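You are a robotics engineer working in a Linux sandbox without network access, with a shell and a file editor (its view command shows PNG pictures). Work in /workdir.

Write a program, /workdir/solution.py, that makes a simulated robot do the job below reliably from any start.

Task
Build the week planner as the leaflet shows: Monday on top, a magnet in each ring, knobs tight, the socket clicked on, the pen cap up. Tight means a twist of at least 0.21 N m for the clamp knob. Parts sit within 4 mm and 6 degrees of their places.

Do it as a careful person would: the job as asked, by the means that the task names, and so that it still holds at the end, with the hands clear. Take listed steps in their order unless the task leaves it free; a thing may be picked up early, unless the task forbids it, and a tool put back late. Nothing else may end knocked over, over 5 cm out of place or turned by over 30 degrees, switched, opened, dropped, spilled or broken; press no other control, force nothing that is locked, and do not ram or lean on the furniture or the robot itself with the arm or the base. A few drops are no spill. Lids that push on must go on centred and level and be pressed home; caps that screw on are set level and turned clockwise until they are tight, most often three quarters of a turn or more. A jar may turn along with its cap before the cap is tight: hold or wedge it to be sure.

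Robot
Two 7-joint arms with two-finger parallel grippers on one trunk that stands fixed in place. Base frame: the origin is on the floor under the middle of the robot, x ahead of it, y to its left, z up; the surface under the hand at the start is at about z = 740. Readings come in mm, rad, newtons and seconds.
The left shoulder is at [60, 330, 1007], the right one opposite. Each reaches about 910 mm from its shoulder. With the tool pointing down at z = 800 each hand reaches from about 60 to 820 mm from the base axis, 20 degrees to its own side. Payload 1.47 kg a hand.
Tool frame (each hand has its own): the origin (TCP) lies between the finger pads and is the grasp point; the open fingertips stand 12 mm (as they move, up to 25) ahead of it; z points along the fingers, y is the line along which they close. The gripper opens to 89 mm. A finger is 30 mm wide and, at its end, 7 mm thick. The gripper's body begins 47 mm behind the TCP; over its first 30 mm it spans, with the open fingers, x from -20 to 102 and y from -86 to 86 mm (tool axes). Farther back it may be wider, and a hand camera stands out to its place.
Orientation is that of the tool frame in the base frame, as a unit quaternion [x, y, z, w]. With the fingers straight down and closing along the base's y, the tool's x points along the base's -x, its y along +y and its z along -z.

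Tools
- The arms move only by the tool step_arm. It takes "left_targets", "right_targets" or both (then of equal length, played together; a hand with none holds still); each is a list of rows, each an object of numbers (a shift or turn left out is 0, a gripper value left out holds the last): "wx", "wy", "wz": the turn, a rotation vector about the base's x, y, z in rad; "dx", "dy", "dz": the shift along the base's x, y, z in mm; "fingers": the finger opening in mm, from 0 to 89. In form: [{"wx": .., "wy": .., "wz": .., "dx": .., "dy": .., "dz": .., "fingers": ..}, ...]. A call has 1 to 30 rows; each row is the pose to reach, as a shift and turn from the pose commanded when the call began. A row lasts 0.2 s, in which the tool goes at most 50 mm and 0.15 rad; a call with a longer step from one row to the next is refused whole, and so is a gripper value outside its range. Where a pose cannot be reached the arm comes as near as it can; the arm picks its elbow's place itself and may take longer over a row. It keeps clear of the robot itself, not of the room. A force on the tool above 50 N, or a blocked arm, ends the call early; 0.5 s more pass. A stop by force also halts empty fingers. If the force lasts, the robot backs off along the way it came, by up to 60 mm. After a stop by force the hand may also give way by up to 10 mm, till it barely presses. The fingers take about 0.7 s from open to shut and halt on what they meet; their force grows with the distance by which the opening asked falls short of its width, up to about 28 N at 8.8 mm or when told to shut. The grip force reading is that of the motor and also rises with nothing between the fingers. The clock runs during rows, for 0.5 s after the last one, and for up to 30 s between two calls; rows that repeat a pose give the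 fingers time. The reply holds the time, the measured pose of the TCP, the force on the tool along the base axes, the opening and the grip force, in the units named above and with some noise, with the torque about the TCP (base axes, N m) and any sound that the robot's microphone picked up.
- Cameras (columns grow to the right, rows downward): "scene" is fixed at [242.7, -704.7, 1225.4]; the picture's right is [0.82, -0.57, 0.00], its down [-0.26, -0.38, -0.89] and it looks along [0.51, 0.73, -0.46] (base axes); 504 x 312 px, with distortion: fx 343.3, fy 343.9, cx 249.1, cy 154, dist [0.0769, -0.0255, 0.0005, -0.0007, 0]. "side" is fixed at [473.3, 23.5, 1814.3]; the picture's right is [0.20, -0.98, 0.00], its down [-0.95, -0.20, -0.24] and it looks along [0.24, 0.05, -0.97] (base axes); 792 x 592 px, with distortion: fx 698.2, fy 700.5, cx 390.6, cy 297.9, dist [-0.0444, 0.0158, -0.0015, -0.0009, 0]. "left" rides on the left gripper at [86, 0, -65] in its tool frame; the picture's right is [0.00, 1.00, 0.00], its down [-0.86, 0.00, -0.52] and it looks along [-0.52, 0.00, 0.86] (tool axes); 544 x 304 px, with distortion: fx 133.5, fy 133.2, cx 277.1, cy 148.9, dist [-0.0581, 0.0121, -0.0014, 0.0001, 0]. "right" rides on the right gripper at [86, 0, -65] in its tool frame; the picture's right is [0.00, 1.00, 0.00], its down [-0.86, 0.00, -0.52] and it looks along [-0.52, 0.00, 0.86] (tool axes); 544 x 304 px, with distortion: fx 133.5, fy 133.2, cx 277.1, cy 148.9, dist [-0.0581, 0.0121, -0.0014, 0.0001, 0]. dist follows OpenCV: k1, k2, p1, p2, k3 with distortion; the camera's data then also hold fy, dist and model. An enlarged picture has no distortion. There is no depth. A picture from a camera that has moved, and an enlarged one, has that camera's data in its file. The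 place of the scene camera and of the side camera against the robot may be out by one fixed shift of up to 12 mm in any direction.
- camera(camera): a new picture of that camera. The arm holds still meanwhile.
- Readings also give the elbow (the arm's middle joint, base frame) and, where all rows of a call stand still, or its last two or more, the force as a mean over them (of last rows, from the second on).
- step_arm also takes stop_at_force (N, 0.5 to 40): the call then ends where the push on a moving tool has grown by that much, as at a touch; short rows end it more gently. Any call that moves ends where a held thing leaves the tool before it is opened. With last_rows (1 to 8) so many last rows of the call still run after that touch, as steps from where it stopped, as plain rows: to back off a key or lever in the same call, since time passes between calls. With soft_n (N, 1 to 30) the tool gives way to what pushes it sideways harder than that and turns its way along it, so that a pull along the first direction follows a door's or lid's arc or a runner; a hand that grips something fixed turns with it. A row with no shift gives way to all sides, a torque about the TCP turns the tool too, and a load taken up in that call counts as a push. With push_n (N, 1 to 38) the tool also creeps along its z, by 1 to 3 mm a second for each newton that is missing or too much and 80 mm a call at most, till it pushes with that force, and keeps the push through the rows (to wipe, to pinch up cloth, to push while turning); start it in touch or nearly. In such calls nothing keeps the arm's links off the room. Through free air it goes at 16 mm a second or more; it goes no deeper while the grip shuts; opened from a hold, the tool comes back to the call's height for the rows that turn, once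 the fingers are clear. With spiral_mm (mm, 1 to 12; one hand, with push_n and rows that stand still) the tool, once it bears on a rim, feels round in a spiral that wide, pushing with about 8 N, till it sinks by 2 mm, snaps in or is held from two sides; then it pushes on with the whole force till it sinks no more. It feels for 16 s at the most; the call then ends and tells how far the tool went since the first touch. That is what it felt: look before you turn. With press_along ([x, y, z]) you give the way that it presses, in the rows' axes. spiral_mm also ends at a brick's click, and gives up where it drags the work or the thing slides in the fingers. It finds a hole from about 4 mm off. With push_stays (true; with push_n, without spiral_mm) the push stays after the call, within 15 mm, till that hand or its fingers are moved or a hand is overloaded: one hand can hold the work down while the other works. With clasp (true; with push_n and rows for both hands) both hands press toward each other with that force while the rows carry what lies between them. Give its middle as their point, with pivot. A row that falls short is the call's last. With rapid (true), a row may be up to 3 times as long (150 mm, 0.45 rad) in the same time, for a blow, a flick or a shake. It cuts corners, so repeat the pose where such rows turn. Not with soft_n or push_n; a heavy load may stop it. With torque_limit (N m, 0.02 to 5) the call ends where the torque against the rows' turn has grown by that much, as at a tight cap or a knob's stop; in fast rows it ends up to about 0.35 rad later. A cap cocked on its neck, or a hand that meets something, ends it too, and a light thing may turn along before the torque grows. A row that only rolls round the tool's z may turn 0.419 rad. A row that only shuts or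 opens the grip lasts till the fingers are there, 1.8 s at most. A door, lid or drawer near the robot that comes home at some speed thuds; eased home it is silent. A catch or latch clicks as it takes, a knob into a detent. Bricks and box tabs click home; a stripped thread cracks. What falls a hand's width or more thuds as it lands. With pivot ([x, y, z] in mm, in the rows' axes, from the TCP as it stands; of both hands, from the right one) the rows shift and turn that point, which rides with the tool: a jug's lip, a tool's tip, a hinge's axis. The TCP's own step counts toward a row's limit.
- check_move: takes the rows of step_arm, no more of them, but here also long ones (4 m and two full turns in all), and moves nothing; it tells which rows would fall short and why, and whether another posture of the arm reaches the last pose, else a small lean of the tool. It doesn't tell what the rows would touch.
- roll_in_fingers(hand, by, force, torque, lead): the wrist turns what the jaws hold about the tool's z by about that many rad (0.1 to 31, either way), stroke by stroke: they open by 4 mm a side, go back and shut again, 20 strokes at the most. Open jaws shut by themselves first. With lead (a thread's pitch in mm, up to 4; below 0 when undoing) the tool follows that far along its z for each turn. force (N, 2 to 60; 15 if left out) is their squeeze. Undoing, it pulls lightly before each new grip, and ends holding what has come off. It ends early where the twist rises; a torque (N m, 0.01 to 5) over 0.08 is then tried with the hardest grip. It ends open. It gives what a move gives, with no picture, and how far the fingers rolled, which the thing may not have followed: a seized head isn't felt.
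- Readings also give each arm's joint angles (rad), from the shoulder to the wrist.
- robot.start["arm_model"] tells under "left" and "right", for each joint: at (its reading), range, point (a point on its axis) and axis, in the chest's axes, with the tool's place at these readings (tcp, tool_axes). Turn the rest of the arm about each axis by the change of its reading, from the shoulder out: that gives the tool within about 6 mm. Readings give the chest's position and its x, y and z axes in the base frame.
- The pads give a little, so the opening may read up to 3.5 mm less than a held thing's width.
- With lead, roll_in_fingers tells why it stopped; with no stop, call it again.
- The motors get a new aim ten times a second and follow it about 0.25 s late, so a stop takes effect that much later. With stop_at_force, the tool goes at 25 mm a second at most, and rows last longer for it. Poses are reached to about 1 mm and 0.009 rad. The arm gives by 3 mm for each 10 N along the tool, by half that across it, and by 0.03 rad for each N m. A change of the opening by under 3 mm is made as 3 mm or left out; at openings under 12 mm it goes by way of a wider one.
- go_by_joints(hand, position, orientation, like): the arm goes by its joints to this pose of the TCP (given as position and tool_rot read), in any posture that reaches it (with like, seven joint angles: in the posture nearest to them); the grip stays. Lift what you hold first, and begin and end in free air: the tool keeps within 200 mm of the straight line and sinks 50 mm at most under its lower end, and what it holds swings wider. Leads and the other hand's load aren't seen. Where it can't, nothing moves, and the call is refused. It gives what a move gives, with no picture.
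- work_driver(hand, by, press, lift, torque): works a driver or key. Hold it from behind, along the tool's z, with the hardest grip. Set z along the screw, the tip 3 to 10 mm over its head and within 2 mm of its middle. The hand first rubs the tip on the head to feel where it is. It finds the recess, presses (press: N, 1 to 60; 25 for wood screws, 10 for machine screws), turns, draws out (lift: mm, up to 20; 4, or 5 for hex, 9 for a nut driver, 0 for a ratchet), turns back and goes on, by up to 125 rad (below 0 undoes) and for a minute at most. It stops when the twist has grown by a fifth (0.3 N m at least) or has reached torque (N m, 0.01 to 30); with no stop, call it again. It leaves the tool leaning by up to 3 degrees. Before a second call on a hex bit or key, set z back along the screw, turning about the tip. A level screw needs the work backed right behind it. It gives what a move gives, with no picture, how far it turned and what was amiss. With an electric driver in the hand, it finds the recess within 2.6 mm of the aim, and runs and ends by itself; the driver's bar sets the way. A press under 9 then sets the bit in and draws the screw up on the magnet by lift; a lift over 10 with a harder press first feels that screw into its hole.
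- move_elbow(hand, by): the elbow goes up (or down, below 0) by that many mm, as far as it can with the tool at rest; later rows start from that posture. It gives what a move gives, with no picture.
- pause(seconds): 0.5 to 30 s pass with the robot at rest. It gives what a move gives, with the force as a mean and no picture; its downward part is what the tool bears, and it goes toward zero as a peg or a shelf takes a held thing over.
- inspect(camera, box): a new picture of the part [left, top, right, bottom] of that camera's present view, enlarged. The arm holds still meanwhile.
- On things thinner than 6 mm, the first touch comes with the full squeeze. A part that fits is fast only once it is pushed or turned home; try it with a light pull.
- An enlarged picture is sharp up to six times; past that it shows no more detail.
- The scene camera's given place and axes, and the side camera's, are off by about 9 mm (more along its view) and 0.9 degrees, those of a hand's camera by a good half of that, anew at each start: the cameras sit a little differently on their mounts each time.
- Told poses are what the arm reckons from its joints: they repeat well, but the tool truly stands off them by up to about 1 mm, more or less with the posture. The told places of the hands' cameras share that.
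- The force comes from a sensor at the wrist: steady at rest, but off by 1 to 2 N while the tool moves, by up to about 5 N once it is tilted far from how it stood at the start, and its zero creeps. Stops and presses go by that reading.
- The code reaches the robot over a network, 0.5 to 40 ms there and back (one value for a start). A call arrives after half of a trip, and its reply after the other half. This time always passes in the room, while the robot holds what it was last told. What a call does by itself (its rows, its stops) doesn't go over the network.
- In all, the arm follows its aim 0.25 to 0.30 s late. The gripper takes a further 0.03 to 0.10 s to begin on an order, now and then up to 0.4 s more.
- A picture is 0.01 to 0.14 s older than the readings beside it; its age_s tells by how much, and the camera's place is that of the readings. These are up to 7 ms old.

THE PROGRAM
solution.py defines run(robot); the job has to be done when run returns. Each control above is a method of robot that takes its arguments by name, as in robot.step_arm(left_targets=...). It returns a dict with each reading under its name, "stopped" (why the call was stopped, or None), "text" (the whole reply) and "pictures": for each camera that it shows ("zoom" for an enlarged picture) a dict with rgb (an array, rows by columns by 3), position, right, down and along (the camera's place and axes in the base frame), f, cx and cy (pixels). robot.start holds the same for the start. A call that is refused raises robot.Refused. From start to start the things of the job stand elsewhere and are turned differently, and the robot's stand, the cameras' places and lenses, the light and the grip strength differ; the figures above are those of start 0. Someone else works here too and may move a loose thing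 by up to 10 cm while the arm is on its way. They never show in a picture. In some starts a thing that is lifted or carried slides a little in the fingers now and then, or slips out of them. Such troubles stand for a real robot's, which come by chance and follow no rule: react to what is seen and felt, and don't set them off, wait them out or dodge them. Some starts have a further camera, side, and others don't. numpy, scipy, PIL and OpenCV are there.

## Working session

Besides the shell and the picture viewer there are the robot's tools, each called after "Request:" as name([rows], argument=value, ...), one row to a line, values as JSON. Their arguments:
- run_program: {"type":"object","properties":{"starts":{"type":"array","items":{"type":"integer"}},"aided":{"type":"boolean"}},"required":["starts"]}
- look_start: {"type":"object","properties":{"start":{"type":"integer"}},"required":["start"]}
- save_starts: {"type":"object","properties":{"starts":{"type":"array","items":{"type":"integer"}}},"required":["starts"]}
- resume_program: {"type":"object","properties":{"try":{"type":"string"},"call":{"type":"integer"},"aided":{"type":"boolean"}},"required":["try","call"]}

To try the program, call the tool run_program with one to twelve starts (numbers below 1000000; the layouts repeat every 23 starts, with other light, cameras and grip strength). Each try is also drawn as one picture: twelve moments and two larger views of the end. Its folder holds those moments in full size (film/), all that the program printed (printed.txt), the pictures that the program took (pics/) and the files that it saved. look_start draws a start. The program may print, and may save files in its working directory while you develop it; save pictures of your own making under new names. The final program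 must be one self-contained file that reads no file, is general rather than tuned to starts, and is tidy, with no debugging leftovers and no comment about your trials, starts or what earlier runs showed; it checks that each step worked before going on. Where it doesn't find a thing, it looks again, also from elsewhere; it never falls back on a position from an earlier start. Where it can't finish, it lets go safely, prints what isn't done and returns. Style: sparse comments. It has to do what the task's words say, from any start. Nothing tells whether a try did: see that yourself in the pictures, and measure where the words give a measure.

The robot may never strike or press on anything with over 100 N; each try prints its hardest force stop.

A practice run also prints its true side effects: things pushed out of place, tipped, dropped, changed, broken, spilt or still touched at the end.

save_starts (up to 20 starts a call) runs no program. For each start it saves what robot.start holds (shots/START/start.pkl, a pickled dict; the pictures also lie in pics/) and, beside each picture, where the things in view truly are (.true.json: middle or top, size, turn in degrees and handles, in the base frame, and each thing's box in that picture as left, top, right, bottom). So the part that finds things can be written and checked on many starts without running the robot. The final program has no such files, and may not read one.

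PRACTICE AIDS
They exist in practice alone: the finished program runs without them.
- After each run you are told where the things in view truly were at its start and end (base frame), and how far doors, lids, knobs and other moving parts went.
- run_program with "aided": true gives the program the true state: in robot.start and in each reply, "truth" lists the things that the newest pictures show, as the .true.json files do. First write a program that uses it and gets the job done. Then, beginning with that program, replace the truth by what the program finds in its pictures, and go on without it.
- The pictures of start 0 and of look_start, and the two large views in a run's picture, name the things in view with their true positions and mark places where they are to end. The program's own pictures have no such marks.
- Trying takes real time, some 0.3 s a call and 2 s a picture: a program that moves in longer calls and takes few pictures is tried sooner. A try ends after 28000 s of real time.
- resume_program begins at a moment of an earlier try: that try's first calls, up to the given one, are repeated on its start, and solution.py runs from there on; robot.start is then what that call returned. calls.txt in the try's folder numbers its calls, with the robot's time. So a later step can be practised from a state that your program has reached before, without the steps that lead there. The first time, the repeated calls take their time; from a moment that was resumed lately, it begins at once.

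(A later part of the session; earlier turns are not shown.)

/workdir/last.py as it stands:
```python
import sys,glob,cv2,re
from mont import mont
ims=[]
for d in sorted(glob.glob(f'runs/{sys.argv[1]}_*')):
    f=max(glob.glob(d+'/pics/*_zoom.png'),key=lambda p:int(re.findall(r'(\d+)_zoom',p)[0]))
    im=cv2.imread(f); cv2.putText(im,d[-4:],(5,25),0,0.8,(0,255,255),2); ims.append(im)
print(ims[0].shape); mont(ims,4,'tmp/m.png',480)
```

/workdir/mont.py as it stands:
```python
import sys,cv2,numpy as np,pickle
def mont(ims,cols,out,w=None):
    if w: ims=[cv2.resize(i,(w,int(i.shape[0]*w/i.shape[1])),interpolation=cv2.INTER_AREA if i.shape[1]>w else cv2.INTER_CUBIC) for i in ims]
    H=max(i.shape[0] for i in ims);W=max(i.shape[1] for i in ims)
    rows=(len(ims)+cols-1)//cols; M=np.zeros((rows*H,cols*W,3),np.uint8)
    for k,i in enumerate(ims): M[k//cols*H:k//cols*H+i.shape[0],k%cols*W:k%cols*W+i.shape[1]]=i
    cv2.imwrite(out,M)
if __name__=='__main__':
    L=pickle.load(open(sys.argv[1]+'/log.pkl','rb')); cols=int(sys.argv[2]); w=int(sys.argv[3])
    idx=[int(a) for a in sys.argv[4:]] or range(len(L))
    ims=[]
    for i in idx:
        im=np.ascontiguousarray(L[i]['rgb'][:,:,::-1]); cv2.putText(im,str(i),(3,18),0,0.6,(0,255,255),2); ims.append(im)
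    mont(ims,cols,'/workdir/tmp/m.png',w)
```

Request:
run_program(starts=[7010,7016])

```text
start 7010: the program ran to its end; ended at 1919 s after 1349 calls; force stops 1, the hardest at 50 N; side effects: none; picture: runs/082_start7010/film.png
truly, at the start (base frame, mm): planner base middle [692.0, 52.0, 760.0], turned -85.0 degrees; grooved post middle [634.0, -132.0, 751.0], turned -95.0 degrees; grooved post middle [772.0, -213.0, 751.0], turned -91.0 degrees; head rail middle [733.0, -279.0, 750.0], turned 7.0 degrees; day strip middle [717.0, 334.0, 759.0], turned -90.0 degrees; pin magnet middle [547.0, 174.0, 751.0], turned -120.0 degrees; day strip middle [522.0, 356.0, 755.0], turned -90.0 degrees; pin magnet middle [512.0, 122.0, 751.0], turned -74.0 degrees; day strip middle [785.0, 399.0, 755.0], turned -89.0 degrees; pin magnet middle [517.0, -20.0, 751.0], turned -85.0 degrees; day strip middle [598.0, 359.0, 759.0], turned -68.0 degrees; pin magnet middle [542.0, 35.0, 751.0], turned -76.0 degrees; day strip middle [680.0, 355.0, 759.0], turned -90.0 degrees; pin magnet middle [560.0, -58.0, 751.0], turned -76.0 degrees; planner pen middle [825.0, 320.0, 751.0], turned -180.0 degrees; mini eraser middle [834.0, -353.0, 753.0], turned 29.0 degrees
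truly, at the end (base frame, mm): planner base middle [720.0, 44.0, 760.0], turned -92.0 degrees; grooved post middle [737.0, -72.0, 856.0], turned 88.0 degrees; grooved post middle [744.0, 158.0, 856.0], turned -93.0 degrees; head rail middle [741.0, 42.0, 944.0], turned 88.0 degrees; day strip middle [741.0, 44.0, 795.0], turned -91.0 degrees; pin magnet middle [725.0, 9.0, 795.0], turned -92.0 degrees; day strip middle [741.0, 44.0, 825.0], turned -91.0 degrees; pin magnet middle [726.0, 45.0, 884.0], turned 89.0 degrees; day strip middle [741.0, 44.0, 855.0], turned -92.0 degrees; pin magnet middle [725.0, 9.0, 915.0], turned -92.0 degrees; day strip middle [741.0, 44.0, 885.0], turned -92.0 degrees; pin magnet middle [727.0, 81.0, 826.0], turned -91.0 degrees; day strip middle [740.0, 44.0, 915.0], turned -92.0 degrees; pin magnet middle [724.0, -27.0, 855.0], turned -91.0 degrees; planner pen middle [681.0, -67.0, 835.0], turned -63.0 degrees; mini eraser middle [692.0, 104.0, 761.0], turned 88.0 degrees
The week planner is built.

start 7016: the program ran to its end; ended at 2031 s after 1550 calls; force stops 0; side effects: none; picture: runs/082_start7016/film.png
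truly, at the start (base frame, mm): planner base middle [703.0, 21.0, 760.0], turned -62.0 degrees; grooved post middle [691.0, -155.0, 751.0], turned -90.0 degrees; grooved post middle [689.0, -228.0, 751.0], turned -89.0 degrees; head rail middle [645.0, -279.0, 750.0], turned 3.0 degrees; day strip middle [775.0, 368.0, 755.0], turned -89.0 degrees; pin magnet middle [528.0, 147.0, 751.0], turned -100.0 degrees; day strip middle [576.0, 314.0, 755.0], turned -66.0 degrees; pin magnet middle [524.0, 100.0, 751.0], turned -114.0 degrees; day strip middle [752.0, 355.0, 759.0], turned -90.0 degrees; pin magnet middle [536.0, 33.0, 751.0], turned -92.0 degrees; day strip middle [644.0, 355.0, 759.0], turned -90.0 degrees; pin magnet middle [542.0, -5.0, 751.0], turned -91.0 degrees; day strip middle [680.0, 355.0, 759.0], turned -90.0 degrees; pin magnet middle [521.0, -87.0, 751.0], turned -92.0 degrees; planner pen middle [825.0, 320.0, 751.0], turned -180.0 degrees; mini eraser middle [886.0, -358.0, 753.0], turned -17.0 degrees
truly, at the end (base frame, mm): planner base middle [723.0, 20.0, 760.0], turned -93.0 degrees; grooved post middle [737.0, -96.0, 856.0], turned 87.0 degrees; grooved post middle [748.0, 134.0, 856.0], turned -94.0 degrees; head rail middle [742.0, 18.0, 944.0], turned 87.0 degrees; day strip middle [743.0, 19.0, 795.0], turned -93.0 degrees; pin magnet middle [727.0, -15.0, 797.0], turned 87.0 degrees; day strip middle [743.0, 19.0, 825.0], turned -93.0 degrees; pin magnet middle [730.0, 56.0, 824.0], turned -92.0 degrees; day strip middle [743.0, 19.0, 855.0], turned -93.0 degrees; pin magnet middle [728.0, 21.0, 885.0], turned 87.0 degrees; day strip middle [742.0, 20.0, 885.0], turned -93.0 degrees; pin magnet middle [726.0, -15.0, 915.0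], turned -93.0 degrees; day strip middle [742.0, 20.0, 915.0], turned -93.0 degrees; pin magnet middle [725.0, -51.0, 856.0], turned -92.0 degrees; planner pen middle [682.0, -91.0, 835.0], turned -78.0 degrees; mini eraser middle [696.0, 82.0, 761.0], turned 87.0 degrees
The week planner is built.
```

```bash
cd /workdir && python3 last.py 082
```

```text
(307, 544, 3)
```

View /workdir/tmp/m.png

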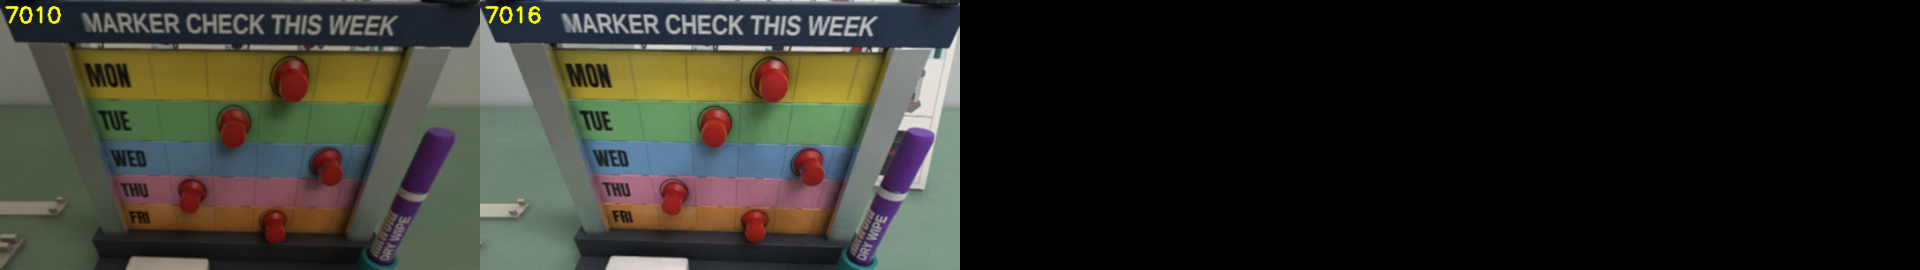

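Request:
run_program(starts=[8000,8001,8002,8003,8004,8005,8006,8007,8008,8009])

```text
start 8000: the program ran to its end; ended at 1999 s after 1412 calls; force stops 0; side effects: none; picture: runs/083_start8000/film.png
truly, at the start (base frame, mm): planner base middle [769.0, 75.0, 760.0], turned -70.0 degrees; grooved post middle [619.0, -118.0, 751.0], turned -100.0 degrees; grooved post middle [769.0, -221.0, 751.0], turned -87.0 degrees; head rail middle [638.0, -270.0, 750.0], turned 0.0 degrees; day strip middle [716.0, 355.0, 759.0], turned -90.0 degrees; pin magnet middle [569.0, 194.0, 751.0], turned -73.0 degrees; day strip middle [543.0, 331.0, 755.0], turned -71.0 degrees; pin magnet middle [616.0, 75.0, 751.0], turned -125.0 degrees; day strip middle [775.0, 384.0, 755.0], turned -85.0 degrees; pin magnet middle [630.0, 11.0, 751.0], turned -96.0 degrees; day strip middle [626.0, 363.0, 759.0], turned -92.0 degrees; pin magnet middle [634.0, -40.0, 751.0], turned -63.0 degrees; day strip middle [658.0, 365.0, 759.0], turned -90.0 degrees; pin magnet middle [572.0, 65.0, 751.0], turned -110.0 degrees; planner pen middle [825.0, 320.0, 751.0], turned -180.0 degrees; mini eraser middle [900.0, -327.0, 753.0], turned -38.0 degrees
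truly, at the end (base frame, mm): planner base middle [713.0, 60.0, 760.0], turned -93.0 degrees; grooved post middle [727.0, -55.0, 856.0], turned 87.0 degrees; grooved post middle [738.0, 174.0, 856.0], turned -93.0 degrees; head rail middle [733.0, 59.0, 944.0], turned 87.0 degrees; day strip middle [732.0, 60.0, 795.0], turned -93.0 degrees; pin magnet middle [716.0, 26.0, 796.0], turned 87.0 degrees; day strip middle [733.0, 59.0, 825.0], turned -93.0 degrees; pin magnet middle [720.0, 97.0, 825.0], turned -92.0 degrees; day strip middle [733.0, 59.0, 855.0], turned -93.0 degrees; pin magnet middle [718.0, 61.0, 885.0], turned -92.0 degrees; day strip middle [733.0, 60.0, 885.0], turned -93.0 degrees; pin magnet middle [716.0, 25.0, 914.0], turned 87.0 degrees; day strip middle [732.0, 60.0, 915.0], turned -93.0 degrees; pin magnet middle [715.0, -10.0, 852.0], turned 79.0 degrees; planner pen middle [672.0, -50.0, 835.0], turned -63.0 degrees; mini eraser middle [685.0, 121.0, 761.0], turned 87.0 degrees
The week planner is built.

start 8001: the program ran to its end; ended at 2047 s after 1407 calls; force stops 0; side effects: none; picture: runs/083_start8001/film.png
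truly, at the start (base frame, mm): planner base middle [701.0, 28.0, 760.0], turned -93.0 degrees; grooved post middle [751.0, -145.0, 751.0], turned -93.0 degrees; grooved post middle [673.0, -227.0, 751.0], turned -89.0 degrees; head rail middle [694.0, -285.0, 750.0], turned -5.0 degrees; day strip middle [716.0, 355.0, 759.0], turned -90.0 degrees; pin magnet middle [514.0, 46.0, 751.0], turned -87.0 degrees; day strip middle [575.0, 337.0, 755.0], turned -93.0 degrees; pin magnet middle [592.0, -10.0, 751.0], turned -88.0 degrees; day strip middle [786.0, 342.0, 743.0], turned -95.0 degrees; pin magnet middle [552.0, 84.0, 751.0], turned -99.0 degrees; day strip middle [624.0, 350.0, 759.0], turned -92.0 degrees; pin magnet middle [522.0, 0.0, 751.0], turned -82.0 degrees; day strip middle [680.0, 355.0, 759.0], turned -90.0 degrees; pin magnet middle [575.0, 33.0, 751.0], turned -122.0 degrees; planner pen middle [825.0, 320.0, 751.0], turned -180.0 degrees; mini eraser middle [904.0, -353.0, 753.0], turned -36.0 degrees
truly, at the end (base frame, mm): planner base middle [726.0, 39.0, 760.0], turned -88.0 degrees; grooved post middle [750.0, -75.0, 856.0], turned 92.0 degrees; grooved post middle [742.0, 155.0, 856.0], turned -89.0 degrees; head rail middle [746.0, 39.0, 944.0], turned 92.0 degrees; day strip middle [746.0, 40.0, 795.0], turned -88.0 degrees; pin magnet middle [730.0, 75.0, 823.0], turned -88.0 degrees; day strip middle [746.0, 39.0, 825.0], turned -88.0 degrees; pin magnet middle [732.0, 5.0, 913.0], turned 92.0 degrees; day strip middle [746.0, 39.0, 855.0], turned -88.0 degrees; pin magnet middle [733.0, 4.0, 795.0], turned -87.0 degrees; day strip middle [746.0, 39.0, 885.0], turned -88.0 degrees; pin magnet middle [731.0, 39.0, 884.0],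 turned -88.0 degrees; day strip middle [746.0, 39.0, 915.0], turned -88.0 degrees; pin magnet middle [734.0, -32.0, 857.0], turned -88.0 degrees; planner pen middle [694.0, -74.0, 835.0], turned -58.0 degrees; mini eraser middle [693.0, 98.0, 761.0], turned 92.0 degrees
The week planner is built.

start 8002: the program ran to its end; ended at 3429 s after 2718 calls; force stops 0; side effects: none; picture: runs/083_start8002/film.png
truly, at the start (base frame, mm): planner base middle [748.0, 59.0, 760.0], turned -62.0 degrees; grooved post middle [760.0, -147.0, 751.0], turned -90.0 degrees; grooved post middle [779.0, -231.0, 751.0], turned -90.0 degrees; head rail middle [685.0, -270.0, 750.0], turned 0.0 degrees; day strip middle [717.0, 360.0, 759.0], turned -90.0 degrees; pin magnet middle [569.0, 153.0, 751.0], turned -118.0 degrees; day strip middle [558.0, 360.0, 755.0], turned -110.0 degrees; pin magnet middle [512.0, 32.0, 751.0], turned -96.0 degrees; day strip middle [776.0, 340.0, 755.0], turned -93.0 degrees; pin magnet middle [565.0, 86.0, 751.0], turned -72.0 degrees; day strip middle [628.0, 355.0, 759.0], turned -90.0 degrees; pin magnet middle [609.0, -132.0, 751.0], turned -73.0 degrees; day strip middle [681.0, 381.0, 759.0], turned -90.0 degrees; pin magnet middle [592.0, -8.0, 751.0], turned -114.0 degrees; planner pen middle [825.0, 320.0, 751.0], turned -180.0 degrees; mini eraser middle [805.0, -338.0, 753.0], turned -7.0 degrees
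truly, at the end (base frame, mm): planner base middle [723.0, 36.0, 760.0], turned -93.0 degrees; grooved post middle [737.0, -79.0, 856.0], turned 88.0 degrees; grooved post middle [748.0, 150.0, 856.0], turned -93.0 degrees; head rail middle [743.0, 35.0, 944.0], turned 87.0 degrees; day strip middle [743.0, 35.0, 795.0], turned -93.0 degrees; pin magnet middle [725.0, -33.0, 853.0], turned -92.0 degrees; day strip middle [743.0, 35.0, 825.0], turned -93.0 degrees; pin magnet middle [728.0, 37.0, 884.0], turned 87.0 degrees; day strip middle [743.0, 36.0, 855.0], turned -93.0 degrees; pin magnet middle [730.0, 74.0, 824.0], turned -93.0 degrees; day strip middle [742.0, 36.0, 885.0], turned -93.0 degrees; pin magnet middle [726.0, 0.0, 912.0], turned -93.0 degrees; day strip middle [742.0, 34.0, 915.0], turned -93.0 degrees; pin magnet middle [727.0, 2.0, 796.0], turned 88.0 degrees; planner pen middle [680.0, -75.0, 836.0], turned -63.0 degrees; mini eraser middle [695.0, 97.0, 761.0], turned 87.0 degrees
The week planner is built.

start 8003: the program ran to its end; ended at 2156 s after 1600 calls; force stops 1, the hardest at 50 N; side effects: none; picture: runs/083_start8003/film.png
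truly, at the start (base frame, mm): planner base middle [706.0, 70.0, 760.0], turned -102.0 degrees; grooved post middle [679.0, -136.0, 751.0], turned -105.0 degrees; grooved post middle [692.0, -221.0, 751.0], turned -96.0 degrees; head rail middle [691.0, -274.0, 750.0], turned 0.0 degrees; day strip middle [716.0, 355.0, 759.0], turned -90.0 degrees; pin magnet middle [551.0, 146.0, 751.0], turned -102.0 degrees; day strip middle [535.0, 348.0, 755.0], turned -102.0 degrees; pin magnet middle [515.0, 76.0, 751.0], turned -105.0 degrees; day strip middle [783.0, 361.0, 755.0], turned -82.0 degrees; pin magnet middle [578.0, 81.0, 751.0], turned -101.0 degrees; day strip middle [608.0, 356.0, 759.0], turned -90.0 degrees; pin magnet middle [573.0, -13.0, 751.0], turned -98.0 degrees; day strip middle [662.0, 356.0, 759.0], turned -87.0 degrees; pin magnet middle [530.0, -80.0, 751.0], turned -106.0 degrees; planner pen middle [825.0, 320.0, 751.0], turned -180.0 degrees; mini eraser middle [845.0, -336.0, 753.0], turned -7.0 degrees
truly, at the end (base frame, mm): planner base middle [716.0, 65.0, 760.0], turned -90.0 degrees; grooved post middle [736.0, -50.0, 856.0], turned 90.0 degrees; grooved post middle [737.0, 180.0, 856.0], turned -90.0 degrees; head rail middle [736.0, 64.0, 944.0], turned 90.0 degrees; day strip middle [736.0, 64.0, 795.0], turned -90.0 degrees; pin magnet middle [722.0, 102.0, 825.0], turned 92.0 degrees; day strip middle [737.0, 65.0, 825.0], turned -90.0 degrees; pin magnet middle [721.0, 31.0, 913.0], turned -90.0 degrees; day strip middle [737.0, 66.0, 855.0], turned -90.0 degrees; pin magnet middle [722.0, 67.0, 884.0], turned 83.0 degrees; day strip middle [736.0, 66.0, 885.0], turned -90.0 degrees; pin magnet middle [722.0, -5.0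, 854.0], turned 90.0 degrees; day strip middle [736.0, 66.0, 915.0], turned -90.0 degrees; pin magnet middle [722.0, 29.0, 796.0], turned 90.0 degrees; planner pen middle [681.0, -46.0, 835.0], turned -60.0 degrees; mini eraser middle [686.0, 124.0, 761.0], turned 90.0 degrees
The week planner is built.

start 8004: the program ran to its end; ended at 3183 s after 2394 calls; force stops 1, the hardest at 50 N; side effects: none; picture: runs/083_start8004/film.png
truly, at the start (base frame, mm): planner base middle [698.0, 77.0, 760.0], turned -81.0 degrees; grooved post middle [729.0, -130.0, 751.0], turned -76.0 degrees; grooved post middle [659.0, -221.0, 751.0], turned -94.0 degrees; head rail middle [656.0, -276.0, 750.0], turned -3.0 degrees; day strip middle [716.0, 355.0, 759.0], turned -90.0 degrees; pin magnet middle [548.0, 205.0, 751.0], turned -91.0 degrees; day strip middle [537.0, 368.0, 755.0], turned -92.0 degrees; pin magnet middle [584.0, 122.0, 751.0], turned -78.0 degrees; day strip middle [758.0, 366.0, 759.0], turned -84.0 degrees; pin magnet middle [530.0, 45.0, 751.0], turned -82.0 degrees; day strip middle [609.0, 347.0, 759.0], turned -74.0 degrees; pin magnet middle [587.0, 61.0, 751.0], turned -53.0 degrees; day strip middle [665.0, 370.0, 759.0], turned -90.0 degrees; pin magnet middle [557.0, -29.0, 751.0], turned -122.0 degrees; planner pen middle [825.0, 320.0, 751.0], turned -180.0 degrees; mini eraser middle [911.0, -341.0, 753.0], turned -33.0 degrees
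truly, at the end (base frame, mm): planner base middle [713.0, 34.0, 760.0], turned -89.0 degrees; grooved post middle [735.0, -80.0, 856.0], turned 91.0 degrees; grooved post middle [731.0, 150.0, 856.0], turned -90.0 degrees; head rail middle [733.0, 35.0, 944.0], turned 91.0 degrees; day strip middle [733.0, 34.0, 795.0], turned -89.0 degrees; pin magnet middle [718.0, 71.0, 826.0], turned 91.0 degrees; day strip middle [733.0, 34.0, 825.0], turned -89.0 degrees; pin magnet middle [719.0, 0.0, 915.0], turned 91.0 degrees; day strip middle [733.0, 34.0, 855.0], turned -89.0 degrees; pin magnet middle [719.0, 35.0, 886.0], turned -89.0 degrees; day strip middle [733.0, 35.0, 885.0], turned -89.0 degrees; pin magnet middle [719.0, -1.0, 796.0], turned 91.0 degrees; day strip middle [733.0, 36.0, 915.0], turned -89.0 degrees; pin magnet middle [720.0, -36.0, 856.0], turned -6.0 degrees; planner pen middle [680.0, -78.0, 835.0], turned -59.0 degrees; mini eraser middle [683.0, 93.0, 761.0], turned 91.0 degrees
The week planner is built.

start 8005: the program ran to its end; ended at 2373 s after 1708 calls; force stops 0; side effects: none; picture: runs/083_start8005/film.png
truly, at the start (base frame, mm): planner base middle [703.0, 21.0, 760.0], turned -62.0 degrees; grooved post middle [691.0, -155.0, 751.0], turned -90.0 degrees; grooved post middle [689.0, -228.0, 751.0], turned -89.0 degrees; head rail middle [645.0, -279.0, 750.0], turned 3.0 degrees; day strip middle [775.0, 368.0, 755.0], turned -89.0 degrees; pin magnet middle [528.0, 147.0, 751.0], turned -100.0 degrees; day strip middle [576.0, 314.0, 755.0], turned -66.0 degrees; pin magnet middle [524.0, 100.0, 751.0], turned -114.0 degrees; day strip middle [752.0, 355.0, 759.0], turned -90.0 degrees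; pin magnet middle [536.0, 33.0, 751.0], turned -92.0 degrees; day strip middle [644.0, 355.0, 759.0], turned -90.0 degrees; pin magnet middle [542.0, -5.0, 751.0], turned -91.0 degrees; day strip middle [680.0, 355.0, 759.0], turned -90.0 degrees; pin magnet middle [521.0, -87.0, 751.0], turned -92.0 degrees; planner pen middle [825.0, 320.0, 751.0], turned -180.0 degrees; mini eraser middle [886.0, -358.0, 753.0], turned -17.0 degrees
truly, at the end (base frame, mm): planner base middle [718.0, 18.0, 760.0], turned -96.0 degrees; grooved post middle [727.0, -99.0, 856.0], turned 84.0 degrees; grooved post middle [750.0, 130.0, 856.0], turned -96.0 degrees; head rail middle [738.0, 15.0, 944.0], turned 84.0 degrees; day strip middle [739.0, 15.0, 795.0], turned -96.0 degrees; pin magnet middle [721.0, -18.0, 795.0], turned 84.0 degrees; day strip middle [739.0, 16.0, 825.0], turned -96.0 degrees; pin magnet middle [728.0, 53.0, 827.0], turned -95.0 degrees; day strip middle [739.0, 16.0, 855.0], turned -96.0 degrees; pin magnet middle [724.0, 18.0, 886.0], turned -94.0 degrees; day strip middle [738.0, 16.0, 885.0], turned -96.0 degrees; pin magnet middle [720.0, -19.0, 916.0], turned -96.0 degrees; day strip middle [738.0, 15.0, 915.0], turned -96.0 degrees; pin magnet middle [717.0, -52.0, 856.0], turned -95.0 degrees; planner pen middle [672.0, -91.0, 835.0], turned -66.0 degrees; mini eraser middle [694.0, 80.0, 761.0], turned 84.0 degrees
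The week planner is built.

start 8006: the program ran to its end; ended at 2550 s after 1908 calls; force stops 0; side effects: none; picture: runs/083_start8006/film.png
truly, at the start (base frame, mm): planner base middle [751.0, 15.0, 760.0], turned -97.0 degrees; grooved post middle [712.0, -163.0, 751.0], turned -94.0 degrees; grooved post middle [682.0, -213.0, 751.0], turned -92.0 degrees; head rail middle [696.0, -277.0, 750.0], turned 0.0 degrees; day strip middle [717.0, 368.0, 759.0], turned -90.0 degrees; pin magnet middle [630.0, 192.0, 751.0], turned -118.0 degrees; day strip middle [551.0, 309.0, 755.0], turned -90.0 degrees; pin magnet middle [526.0, 140.0, 751.0], turned -86.0 degrees; day strip middle [775.0, 346.0, 755.0], turned -91.0 degrees; pin magnet middle [570.0, 105.0, 751.0], turned -118.0 degrees; day strip middle [644.0, 355.0, 759.0], turned -90.0 degrees; pin magnet middle [619.0, -29.0, 751.0], turned -99.0 degrees; day strip middle [667.0, 373.0, 759.0], turned -90.0 degrees; pin magnet middle [648.0, 44.0, 751.0], turned -84.0 degrees; planner pen middle [825.0, 320.0, 751.0], turned -180.0 degrees; mini eraser middle [788.0, -344.0, 753.0], turned -16.0 degrees
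truly, at the end (base frame, mm): planner base middle [721.0, 22.0, 760.0], turned -95.0 degrees; grooved post middle [731.0, -95.0, 856.0], turned 85.0 degrees; grooved post middle [751.0, 135.0, 856.0], turned -96.0 degrees; head rail middle [741.0, 20.0, 944.0], turned 85.0 degrees; day strip middle [741.0, 21.0, 795.0], turned -95.0 degrees; pin magnet middle [723.0, -15.0, 914.0], turned 85.0 degrees; day strip middle [741.0, 20.0, 825.0], turned -95.0 degrees; pin magnet middle [726.0, 22.0, 885.0], turned -95.0 degrees; day strip middle [741.0, 21.0, 855.0], turned -95.0 degrees; pin magnet middle [721.0, -48.0, 855.0], turned -95.0 degrees; day strip middle [741.0, 20.0, 885.0], turned -95.0 degrees; pin magnet middle [730.0, 57.0, 826.0], turned -95.0 degrees; day strip middle [741.0, 20.0, 915.0], turned -95.0 degrees; pin magnet middle [724.0, -15.0, 796.0], turned -95.0 degrees; planner pen middle [677.0, -87.0, 835.0], turned -66.0 degrees; mini eraser middle [696.0, 84.0, 761.0], turned -95.0 degrees
The week planner is built.

start 8007: the program ran to its end; ended at 2356 s after 1753 calls; force stops 0; side effects: none; picture: runs/083_start8007/film.png
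truly, at the start (base frame, mm): planner base middle [717.0, 73.0, 760.0], turned -92.0 degrees; grooved post middle [635.0, -172.0, 751.0], turned -91.0 degrees; grooved post middle [637.0, -126.0, 751.0], turned -87.0 degrees; head rail middle [643.0, -276.0, 750.0], turned -4.0 degrees; day strip middle [716.0, 363.0, 759.0], turned -90.0 degrees; pin magnet middle [557.0, 162.0, 751.0], turned -54.0 degrees; day strip middle [569.0, 366.0, 755.0], turned -80.0 degrees; pin magnet middle [527.0, 92.0, 751.0], turned -57.0 degrees; day strip middle [785.0, 372.0, 743.0], turned -88.0 degrees; pin magnet middle [603.0, -2.0, 751.0], turned -85.0 degrees; day strip middle [635.0, 338.0, 759.0], turned -96.0 degrees; pin magnet middle [575.0, 111.0, 751.0], turned -97.0 degrees; day strip middle [680.0, 369.0, 759.0], turned -90.0 degrees; pin magnet middle [555.0, 38.0, 751.0], turned -87.0 degrees; planner pen middle [825.0, 320.0, 751.0], turned -180.0 degrees; mini eraser middle [882.0, -248.0, 753.0], turned 2.0 degrees
truly, at the end (base frame, mm): planner base middle [715.0, 50.0, 760.0], turned -92.0 degrees; grooved post middle [739.0, 164.0, 856.0], turned -92.0 degrees; grooved post middle [731.0, -66.0, 856.0], turned 88.0 degrees; head rail middle [734.0, 49.0, 944.0], turned 88.0 degrees; day strip middle [735.0, 48.0, 795.0], turned -92.0 degrees; pin magnet middle [722.0, 86.0, 825.0], turned -92.0 degrees; day strip middle [735.0, 48.0, 825.0], turned -92.0 degrees; pin magnet middle [719.0, 16.0, 915.0], turned -91.0 degrees; day strip middle [735.0, 50.0, 855.0], turned -92.0 degrees; pin magnet middle [720.0, 52.0, 885.0], turned 89.0 degrees; day strip middle [735.0, 50.0, 885.0], turned -92.0 degrees; pin magnet middle [719.0, 14.0, 796.0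], turned 88.0 degrees; day strip middle [735.0, 50.0, 915.0], turned -92.0 degrees; pin magnet middle [718.0, -21.0, 855.0], turned -91.0 degrees; planner pen middle [676.0, -61.0, 835.0], turned -63.0 degrees; mini eraser middle [687.0, 110.0, 761.0], turned 88.0 degrees
The week planner is built.

start 8008: the program ran to its end; ended at 2099 s after 1452 calls; force stops 0; side effects: none; picture: runs/083_start8008/film.png
truly, at the start (base frame, mm): planner base middle [733.0, 80.0, 760.0], turned -95.0 degrees; grooved post middle [625.0, -131.0, 751.0], turned -104.0 degrees; grooved post middle [671.0, -219.0, 751.0], turned -84.0 degrees; head rail middle [726.0, -279.0, 750.0], turned -2.0 degrees; day strip middle [716.0, 355.0, 759.0], turned -90.0 degrees; pin magnet middle [525.0, 154.0, 751.0], turned -60.0 degrees; day strip middle [538.0, 365.0, 755.0], turned -98.0 degrees; pin magnet middle [603.0, 189.0, 751.0], turned -99.0 degrees; day strip middle [771.0, 364.0, 755.0], turned -88.0 degrees; pin magnet middle [600.0, 6.0, 751.0], turned -52.0 degrees; day strip middle [629.0, 351.0, 759.0], turned -88.0 degrees; pin magnet middle [516.0, -43.0, 751.0], turned -99.0 degrees; day strip middle [680.0, 355.0, 759.0], turned -90.0 degrees; pin magnet middle [599.0, -50.0, 751.0], turned -113.0 degrees; planner pen middle [825.0, 320.0, 751.0], turned -180.0 degrees; mini eraser middle [897.0, -353.0, 753.0], turned -17.0 degrees
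truly, at the end (base frame, mm): planner base middle [712.0, 56.0, 760.0], turned -90.0 degrees; grooved post middle [732.0, -59.0, 857.0], turned 90.0 degrees; grooved post middle [732.0, 170.0, 857.0], turned -90.0 degrees; head rail middle [731.0, 55.0, 944.0], turned 90.0 degrees; day strip middle [732.0, 57.0, 795.0], turned -90.0 degrees; pin magnet middle [717.0, 58.0, 883.0], turned -90.0 degrees; day strip middle [732.0, 57.0, 825.0], turned -90.0 degrees; pin magnet middle [717.0, 21.0, 797.0], turned 90.0 degrees; day strip middle [732.0, 56.0, 855.0], turned -90.0 degrees; pin magnet middle [717.0, -15.0, 853.0], turned -89.0 degrees; day strip middle [732.0, 56.0, 885.0], turned -90.0 degrees; pin magnet middle [717.0, 23.0, 913.0], turned -90.0 degrees; day strip middle [731.0, 56.0, 915.0], turned -90.0 degrees; pin magnet middle [717.0, 93.0, 827.0], turned -90.0 degrees; planner pen middle [676.0, -57.0, 835.0], turned -60.0 degrees; mini eraser middle [682.0, 115.0, 761.0], turned 90.0 degrees
The week planner is built.

start 8009: the program ran to its end; ended at 1772 s after 1289 calls; force stops 0; side effects: none; picture: runs/083_start8009/film.png
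truly, at the start (base frame, mm): planner base middle [692.0, 45.0, 760.0], turned -93.0 degrees; grooved post middle [622.0, -154.0, 751.0], turned -86.0 degrees; grooved post middle [617.0, -217.0, 751.0], turned -94.0 degrees; head rail middle [706.0, -267.0, 750.0], turned -1.0 degrees; day strip middle [782.0, 381.0, 755.0], turned -93.0 degrees; pin magnet middle [542.0, 154.0, 751.0], turned -105.0 degrees; day strip middle [547.0, 319.0, 755.0], turned -104.0 degrees; pin magnet middle [590.0, 140.0, 751.0], turned -82.0 degrees; day strip middle [752.0, 355.0, 759.0], turned -90.0 degrees; pin magnet middle [530.0, 87.0, 751.0], turned -68.0 degrees; day strip middle [625.0, 362.0, 759.0], turned -88.0 degrees; pin magnet middle [550.0, 8.0, 751.0], turned -127.0 degrees; day strip middle [689.0, 338.0, 759.0], turned -84.0 degrees; pin magnet middle [520.0, -87.0, 751.0], turned -58.0 degrees; planner pen middle [825.0, 320.0, 751.0], turned -180.0 degrees; mini eraser middle [905.0, -245.0, 753.0], turned 2.0 degrees
truly, at the end (base frame, mm): planner base middle [724.0, 28.0, 760.0], turned -92.0 degrees; grooved post middle [739.0, -88.0, 856.0], turned 87.0 degrees; grooved post middle [748.0, 142.0, 856.0], turned -93.0 degrees; head rail middle [744.0, 27.0, 944.0], turned 88.0 degrees; day strip middle [744.0, 28.0, 795.0], turned -92.0 degrees; pin magnet middle [729.0, 28.0, 884.0], turned -92.0 degrees; day strip middle [744.0, 27.0, 825.0], turned -92.0 degrees; pin magnet middle [731.0, 64.0, 825.0], turned -92.0 degrees; day strip middle [744.0, 27.0, 855.0], turned -92.0 degrees; pin magnet middle [727.0, -9.0, 916.0], turned -97.0 degrees; day strip middle [744.0, 27.0, 885.0], turned -92.0 degrees; pin magnet middle [728.0, -7.0, 798.0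], turned 88.0 degrees; day strip middle [743.0, 27.0, 915.0], turned -92.0 degrees; pin magnet middle [726.0, -44.0, 856.0], turned -92.0 degrees; planner pen middle [684.0, -83.0, 835.0], turned -62.0 degrees; mini eraser middle [696.0, 89.0, 761.0], turned 88.0 degrees
The week planner is built.
```

```bash
cd /workdir && cmp solution.py bak/solution_082.py && echo same; python3 last.py 083; ls runs/083_start8000 | head -20
```

```text
same
(307, 544, 3)
calls.txt
film
film.png
pics
printed.txt
solution.py
```

View /workdir/tmp/m.png

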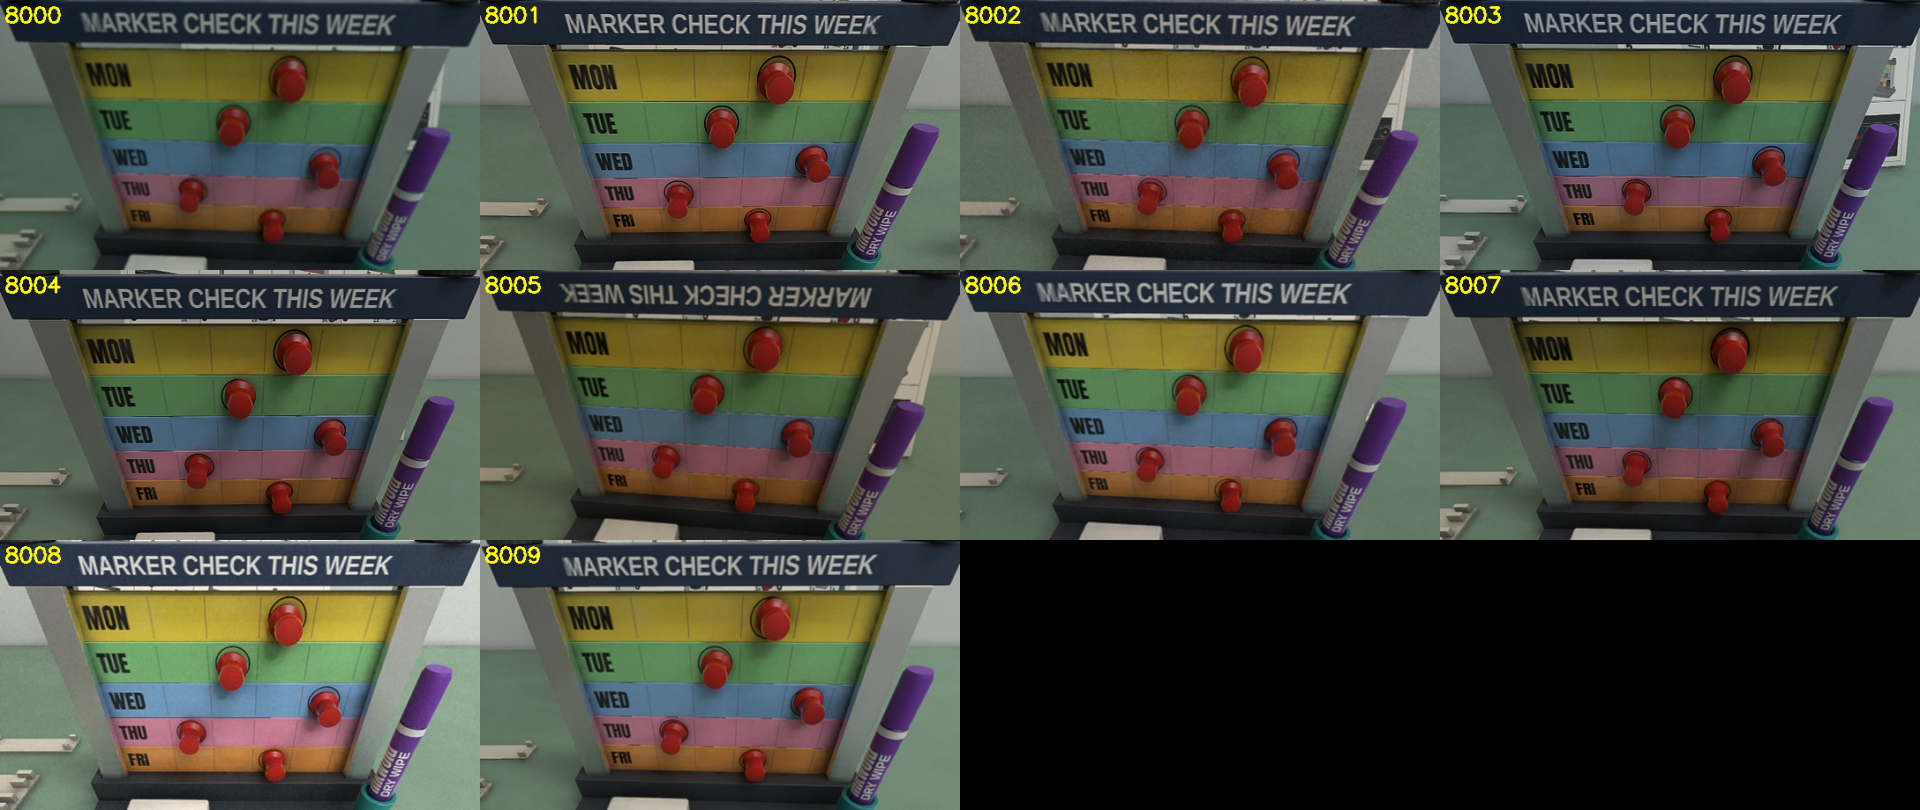

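```bash
cd /workdir; grep -n -i -E "title|letter|upright|upside|text" src/*.py | head -40; grep -n "def fit_rail" -A45 src/i_job.py | head -90
```

```text
src/a_geometry.py:2:import contextlib
src/e_motion.py:79:        self.snaps += any(line.startswith('heard') and 'snap' in line for line in reply['text'].splitlines())
src/f_survey.py:116:        """Tries a poorly fitting shiny part, whose colour tells nothing, lower in the fingers and upside down."""
src/h_handling.py:127:            with contextlib.suppress(Trouble):
src/h_handling.py:251:            with contextlib.suppress(Trouble):
src/h_handling.py:393:            with contextlib.suppress(Trouble):
src/i_job.py:164:            reply = self.room.call('roll_in_fingers', hand=arm.hand, by=8.5, torque=KNOB_TORQUE, lead=1.25)['text']
src/i_job.py:349:                raise Trouble('the socket is upside down')
```

View /workdir/runs/083_start8005/film.png

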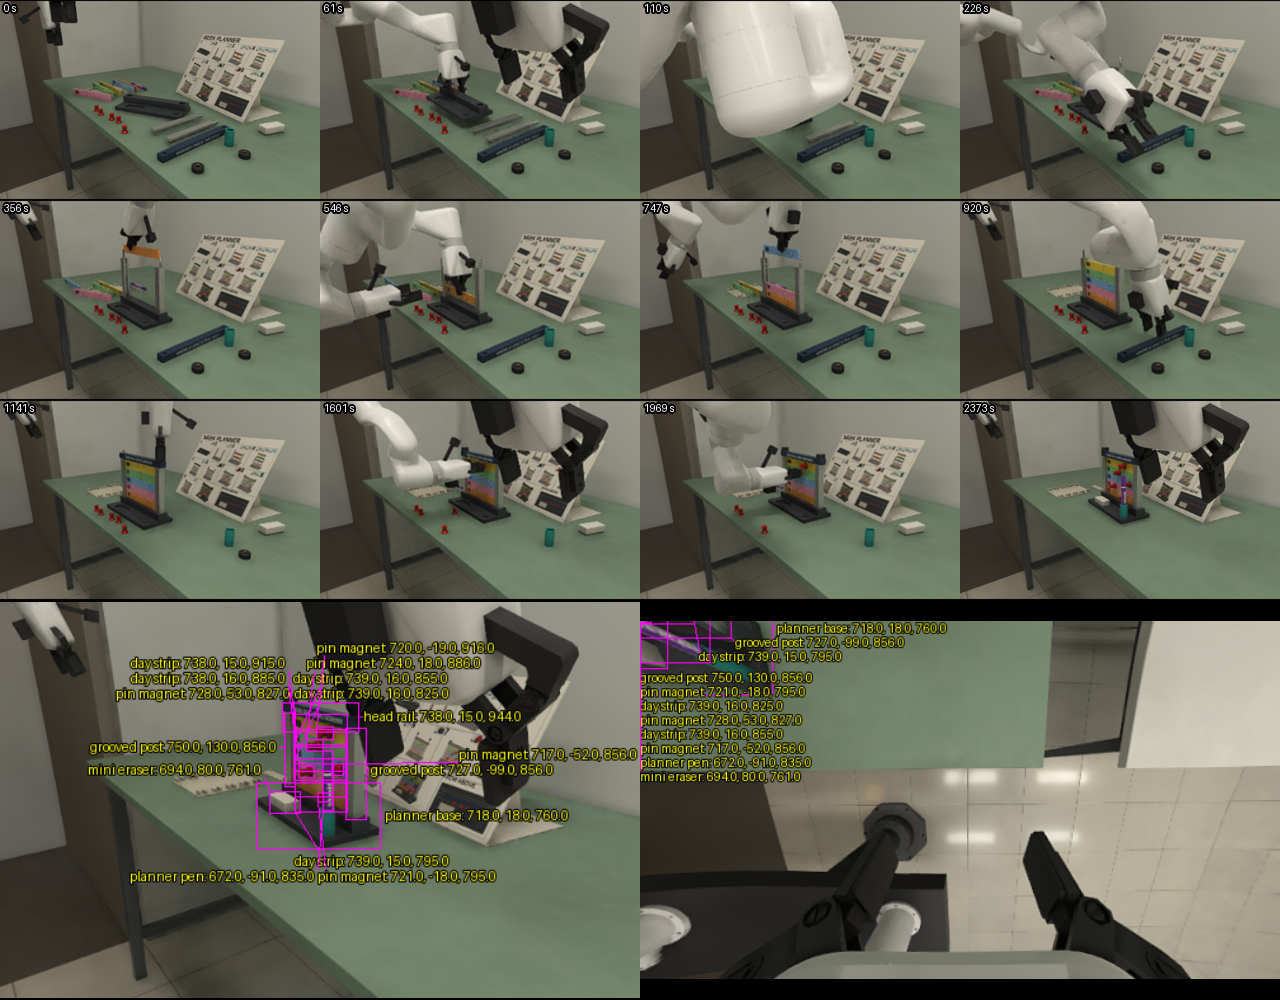

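```bash
cd /workdir; grep -n -i "rail" src/*.py | cut -c1-170
```

```text
src/b_arm.py:133:        q, good, trail = np.array(q), np.ones(len(q), bool), []
src/b_arm.py:142:            trail.append(q)
src/b_arm.py:143:        return np.stack(trail, 1), good
src/d_kit.py:8:RAIL_TOP, POCKET_FLOOR, SOCKET_TOP, PEN_FLOOR, RACK_FLOOR, CRADLE_FLOOR = 213.0, 8.0, 64.0, 27.0, 4.0, 3.0
src/d_kit.py:202:def rail_kind():
src/e_motion.py:154:        trail, good = self.chain.follow(q[order[::1 + len(order) // count]], poses[:1] + way)
src/e_motion.py:155:        flat, shape = trail.reshape(-1, 7), trail.shape[:2]
src/e_motion.py:158:        return trail[good, 0], self.chain.discomfort(flat).reshape(shape).max(1)[good]
src/e_motion.py:270:            trail = self.chain.follow([self.joints], poses[:30])[0][0]
src/e_motion.py:271:            near = np.max(np.abs(trail - way[:30]) * JOINT_WEIGHTS, 1) < 0.25
src/e_motion.py:272:            safe = ((self.chain.agility(trail) > 0.07) & (self.chain.margins(trail) > 0)
src/e_motion.py:273:                    & (self.link_room(trail, obstacles) > 5))
src/i_job.py:14:        self.base, self.rail = Part('base', base_kind()), Part('head rail', rail_kind())
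src/i_job.py:21:        self.room.parts = [self.base, self.rail, *self.posts, *self.strips, self.pen, self.socket, *self.magnets,
src/i_job.py:147:    def lay_rail(self):
src/i_job.py:148:        self.fit_in(self.rail, self.site(0, RIDGE_Y, POST_FOOT + POST_BODY), POST_LENGTH - POST_BODY)
src/i_job.py:152:        goal = self.site(side * STUD_X, RIDGE_Y, RAIL_TOP)
src/i_job.py:153:        knob, depth = self.nearest(self.knobs, goal[:3, 3]), POST_FOOT + POST_LENGTH - RAIL_TOP
src/i_job.py:318:        face = itertools.product(range(-100, 101, 2), [RIDGE_Y - 3], np.arange(RIDGE_TOP + 8, RAIL_TOP - 26, 2))
src/i_job.py:392:        yield 'the head rail', self.lay_rail
```

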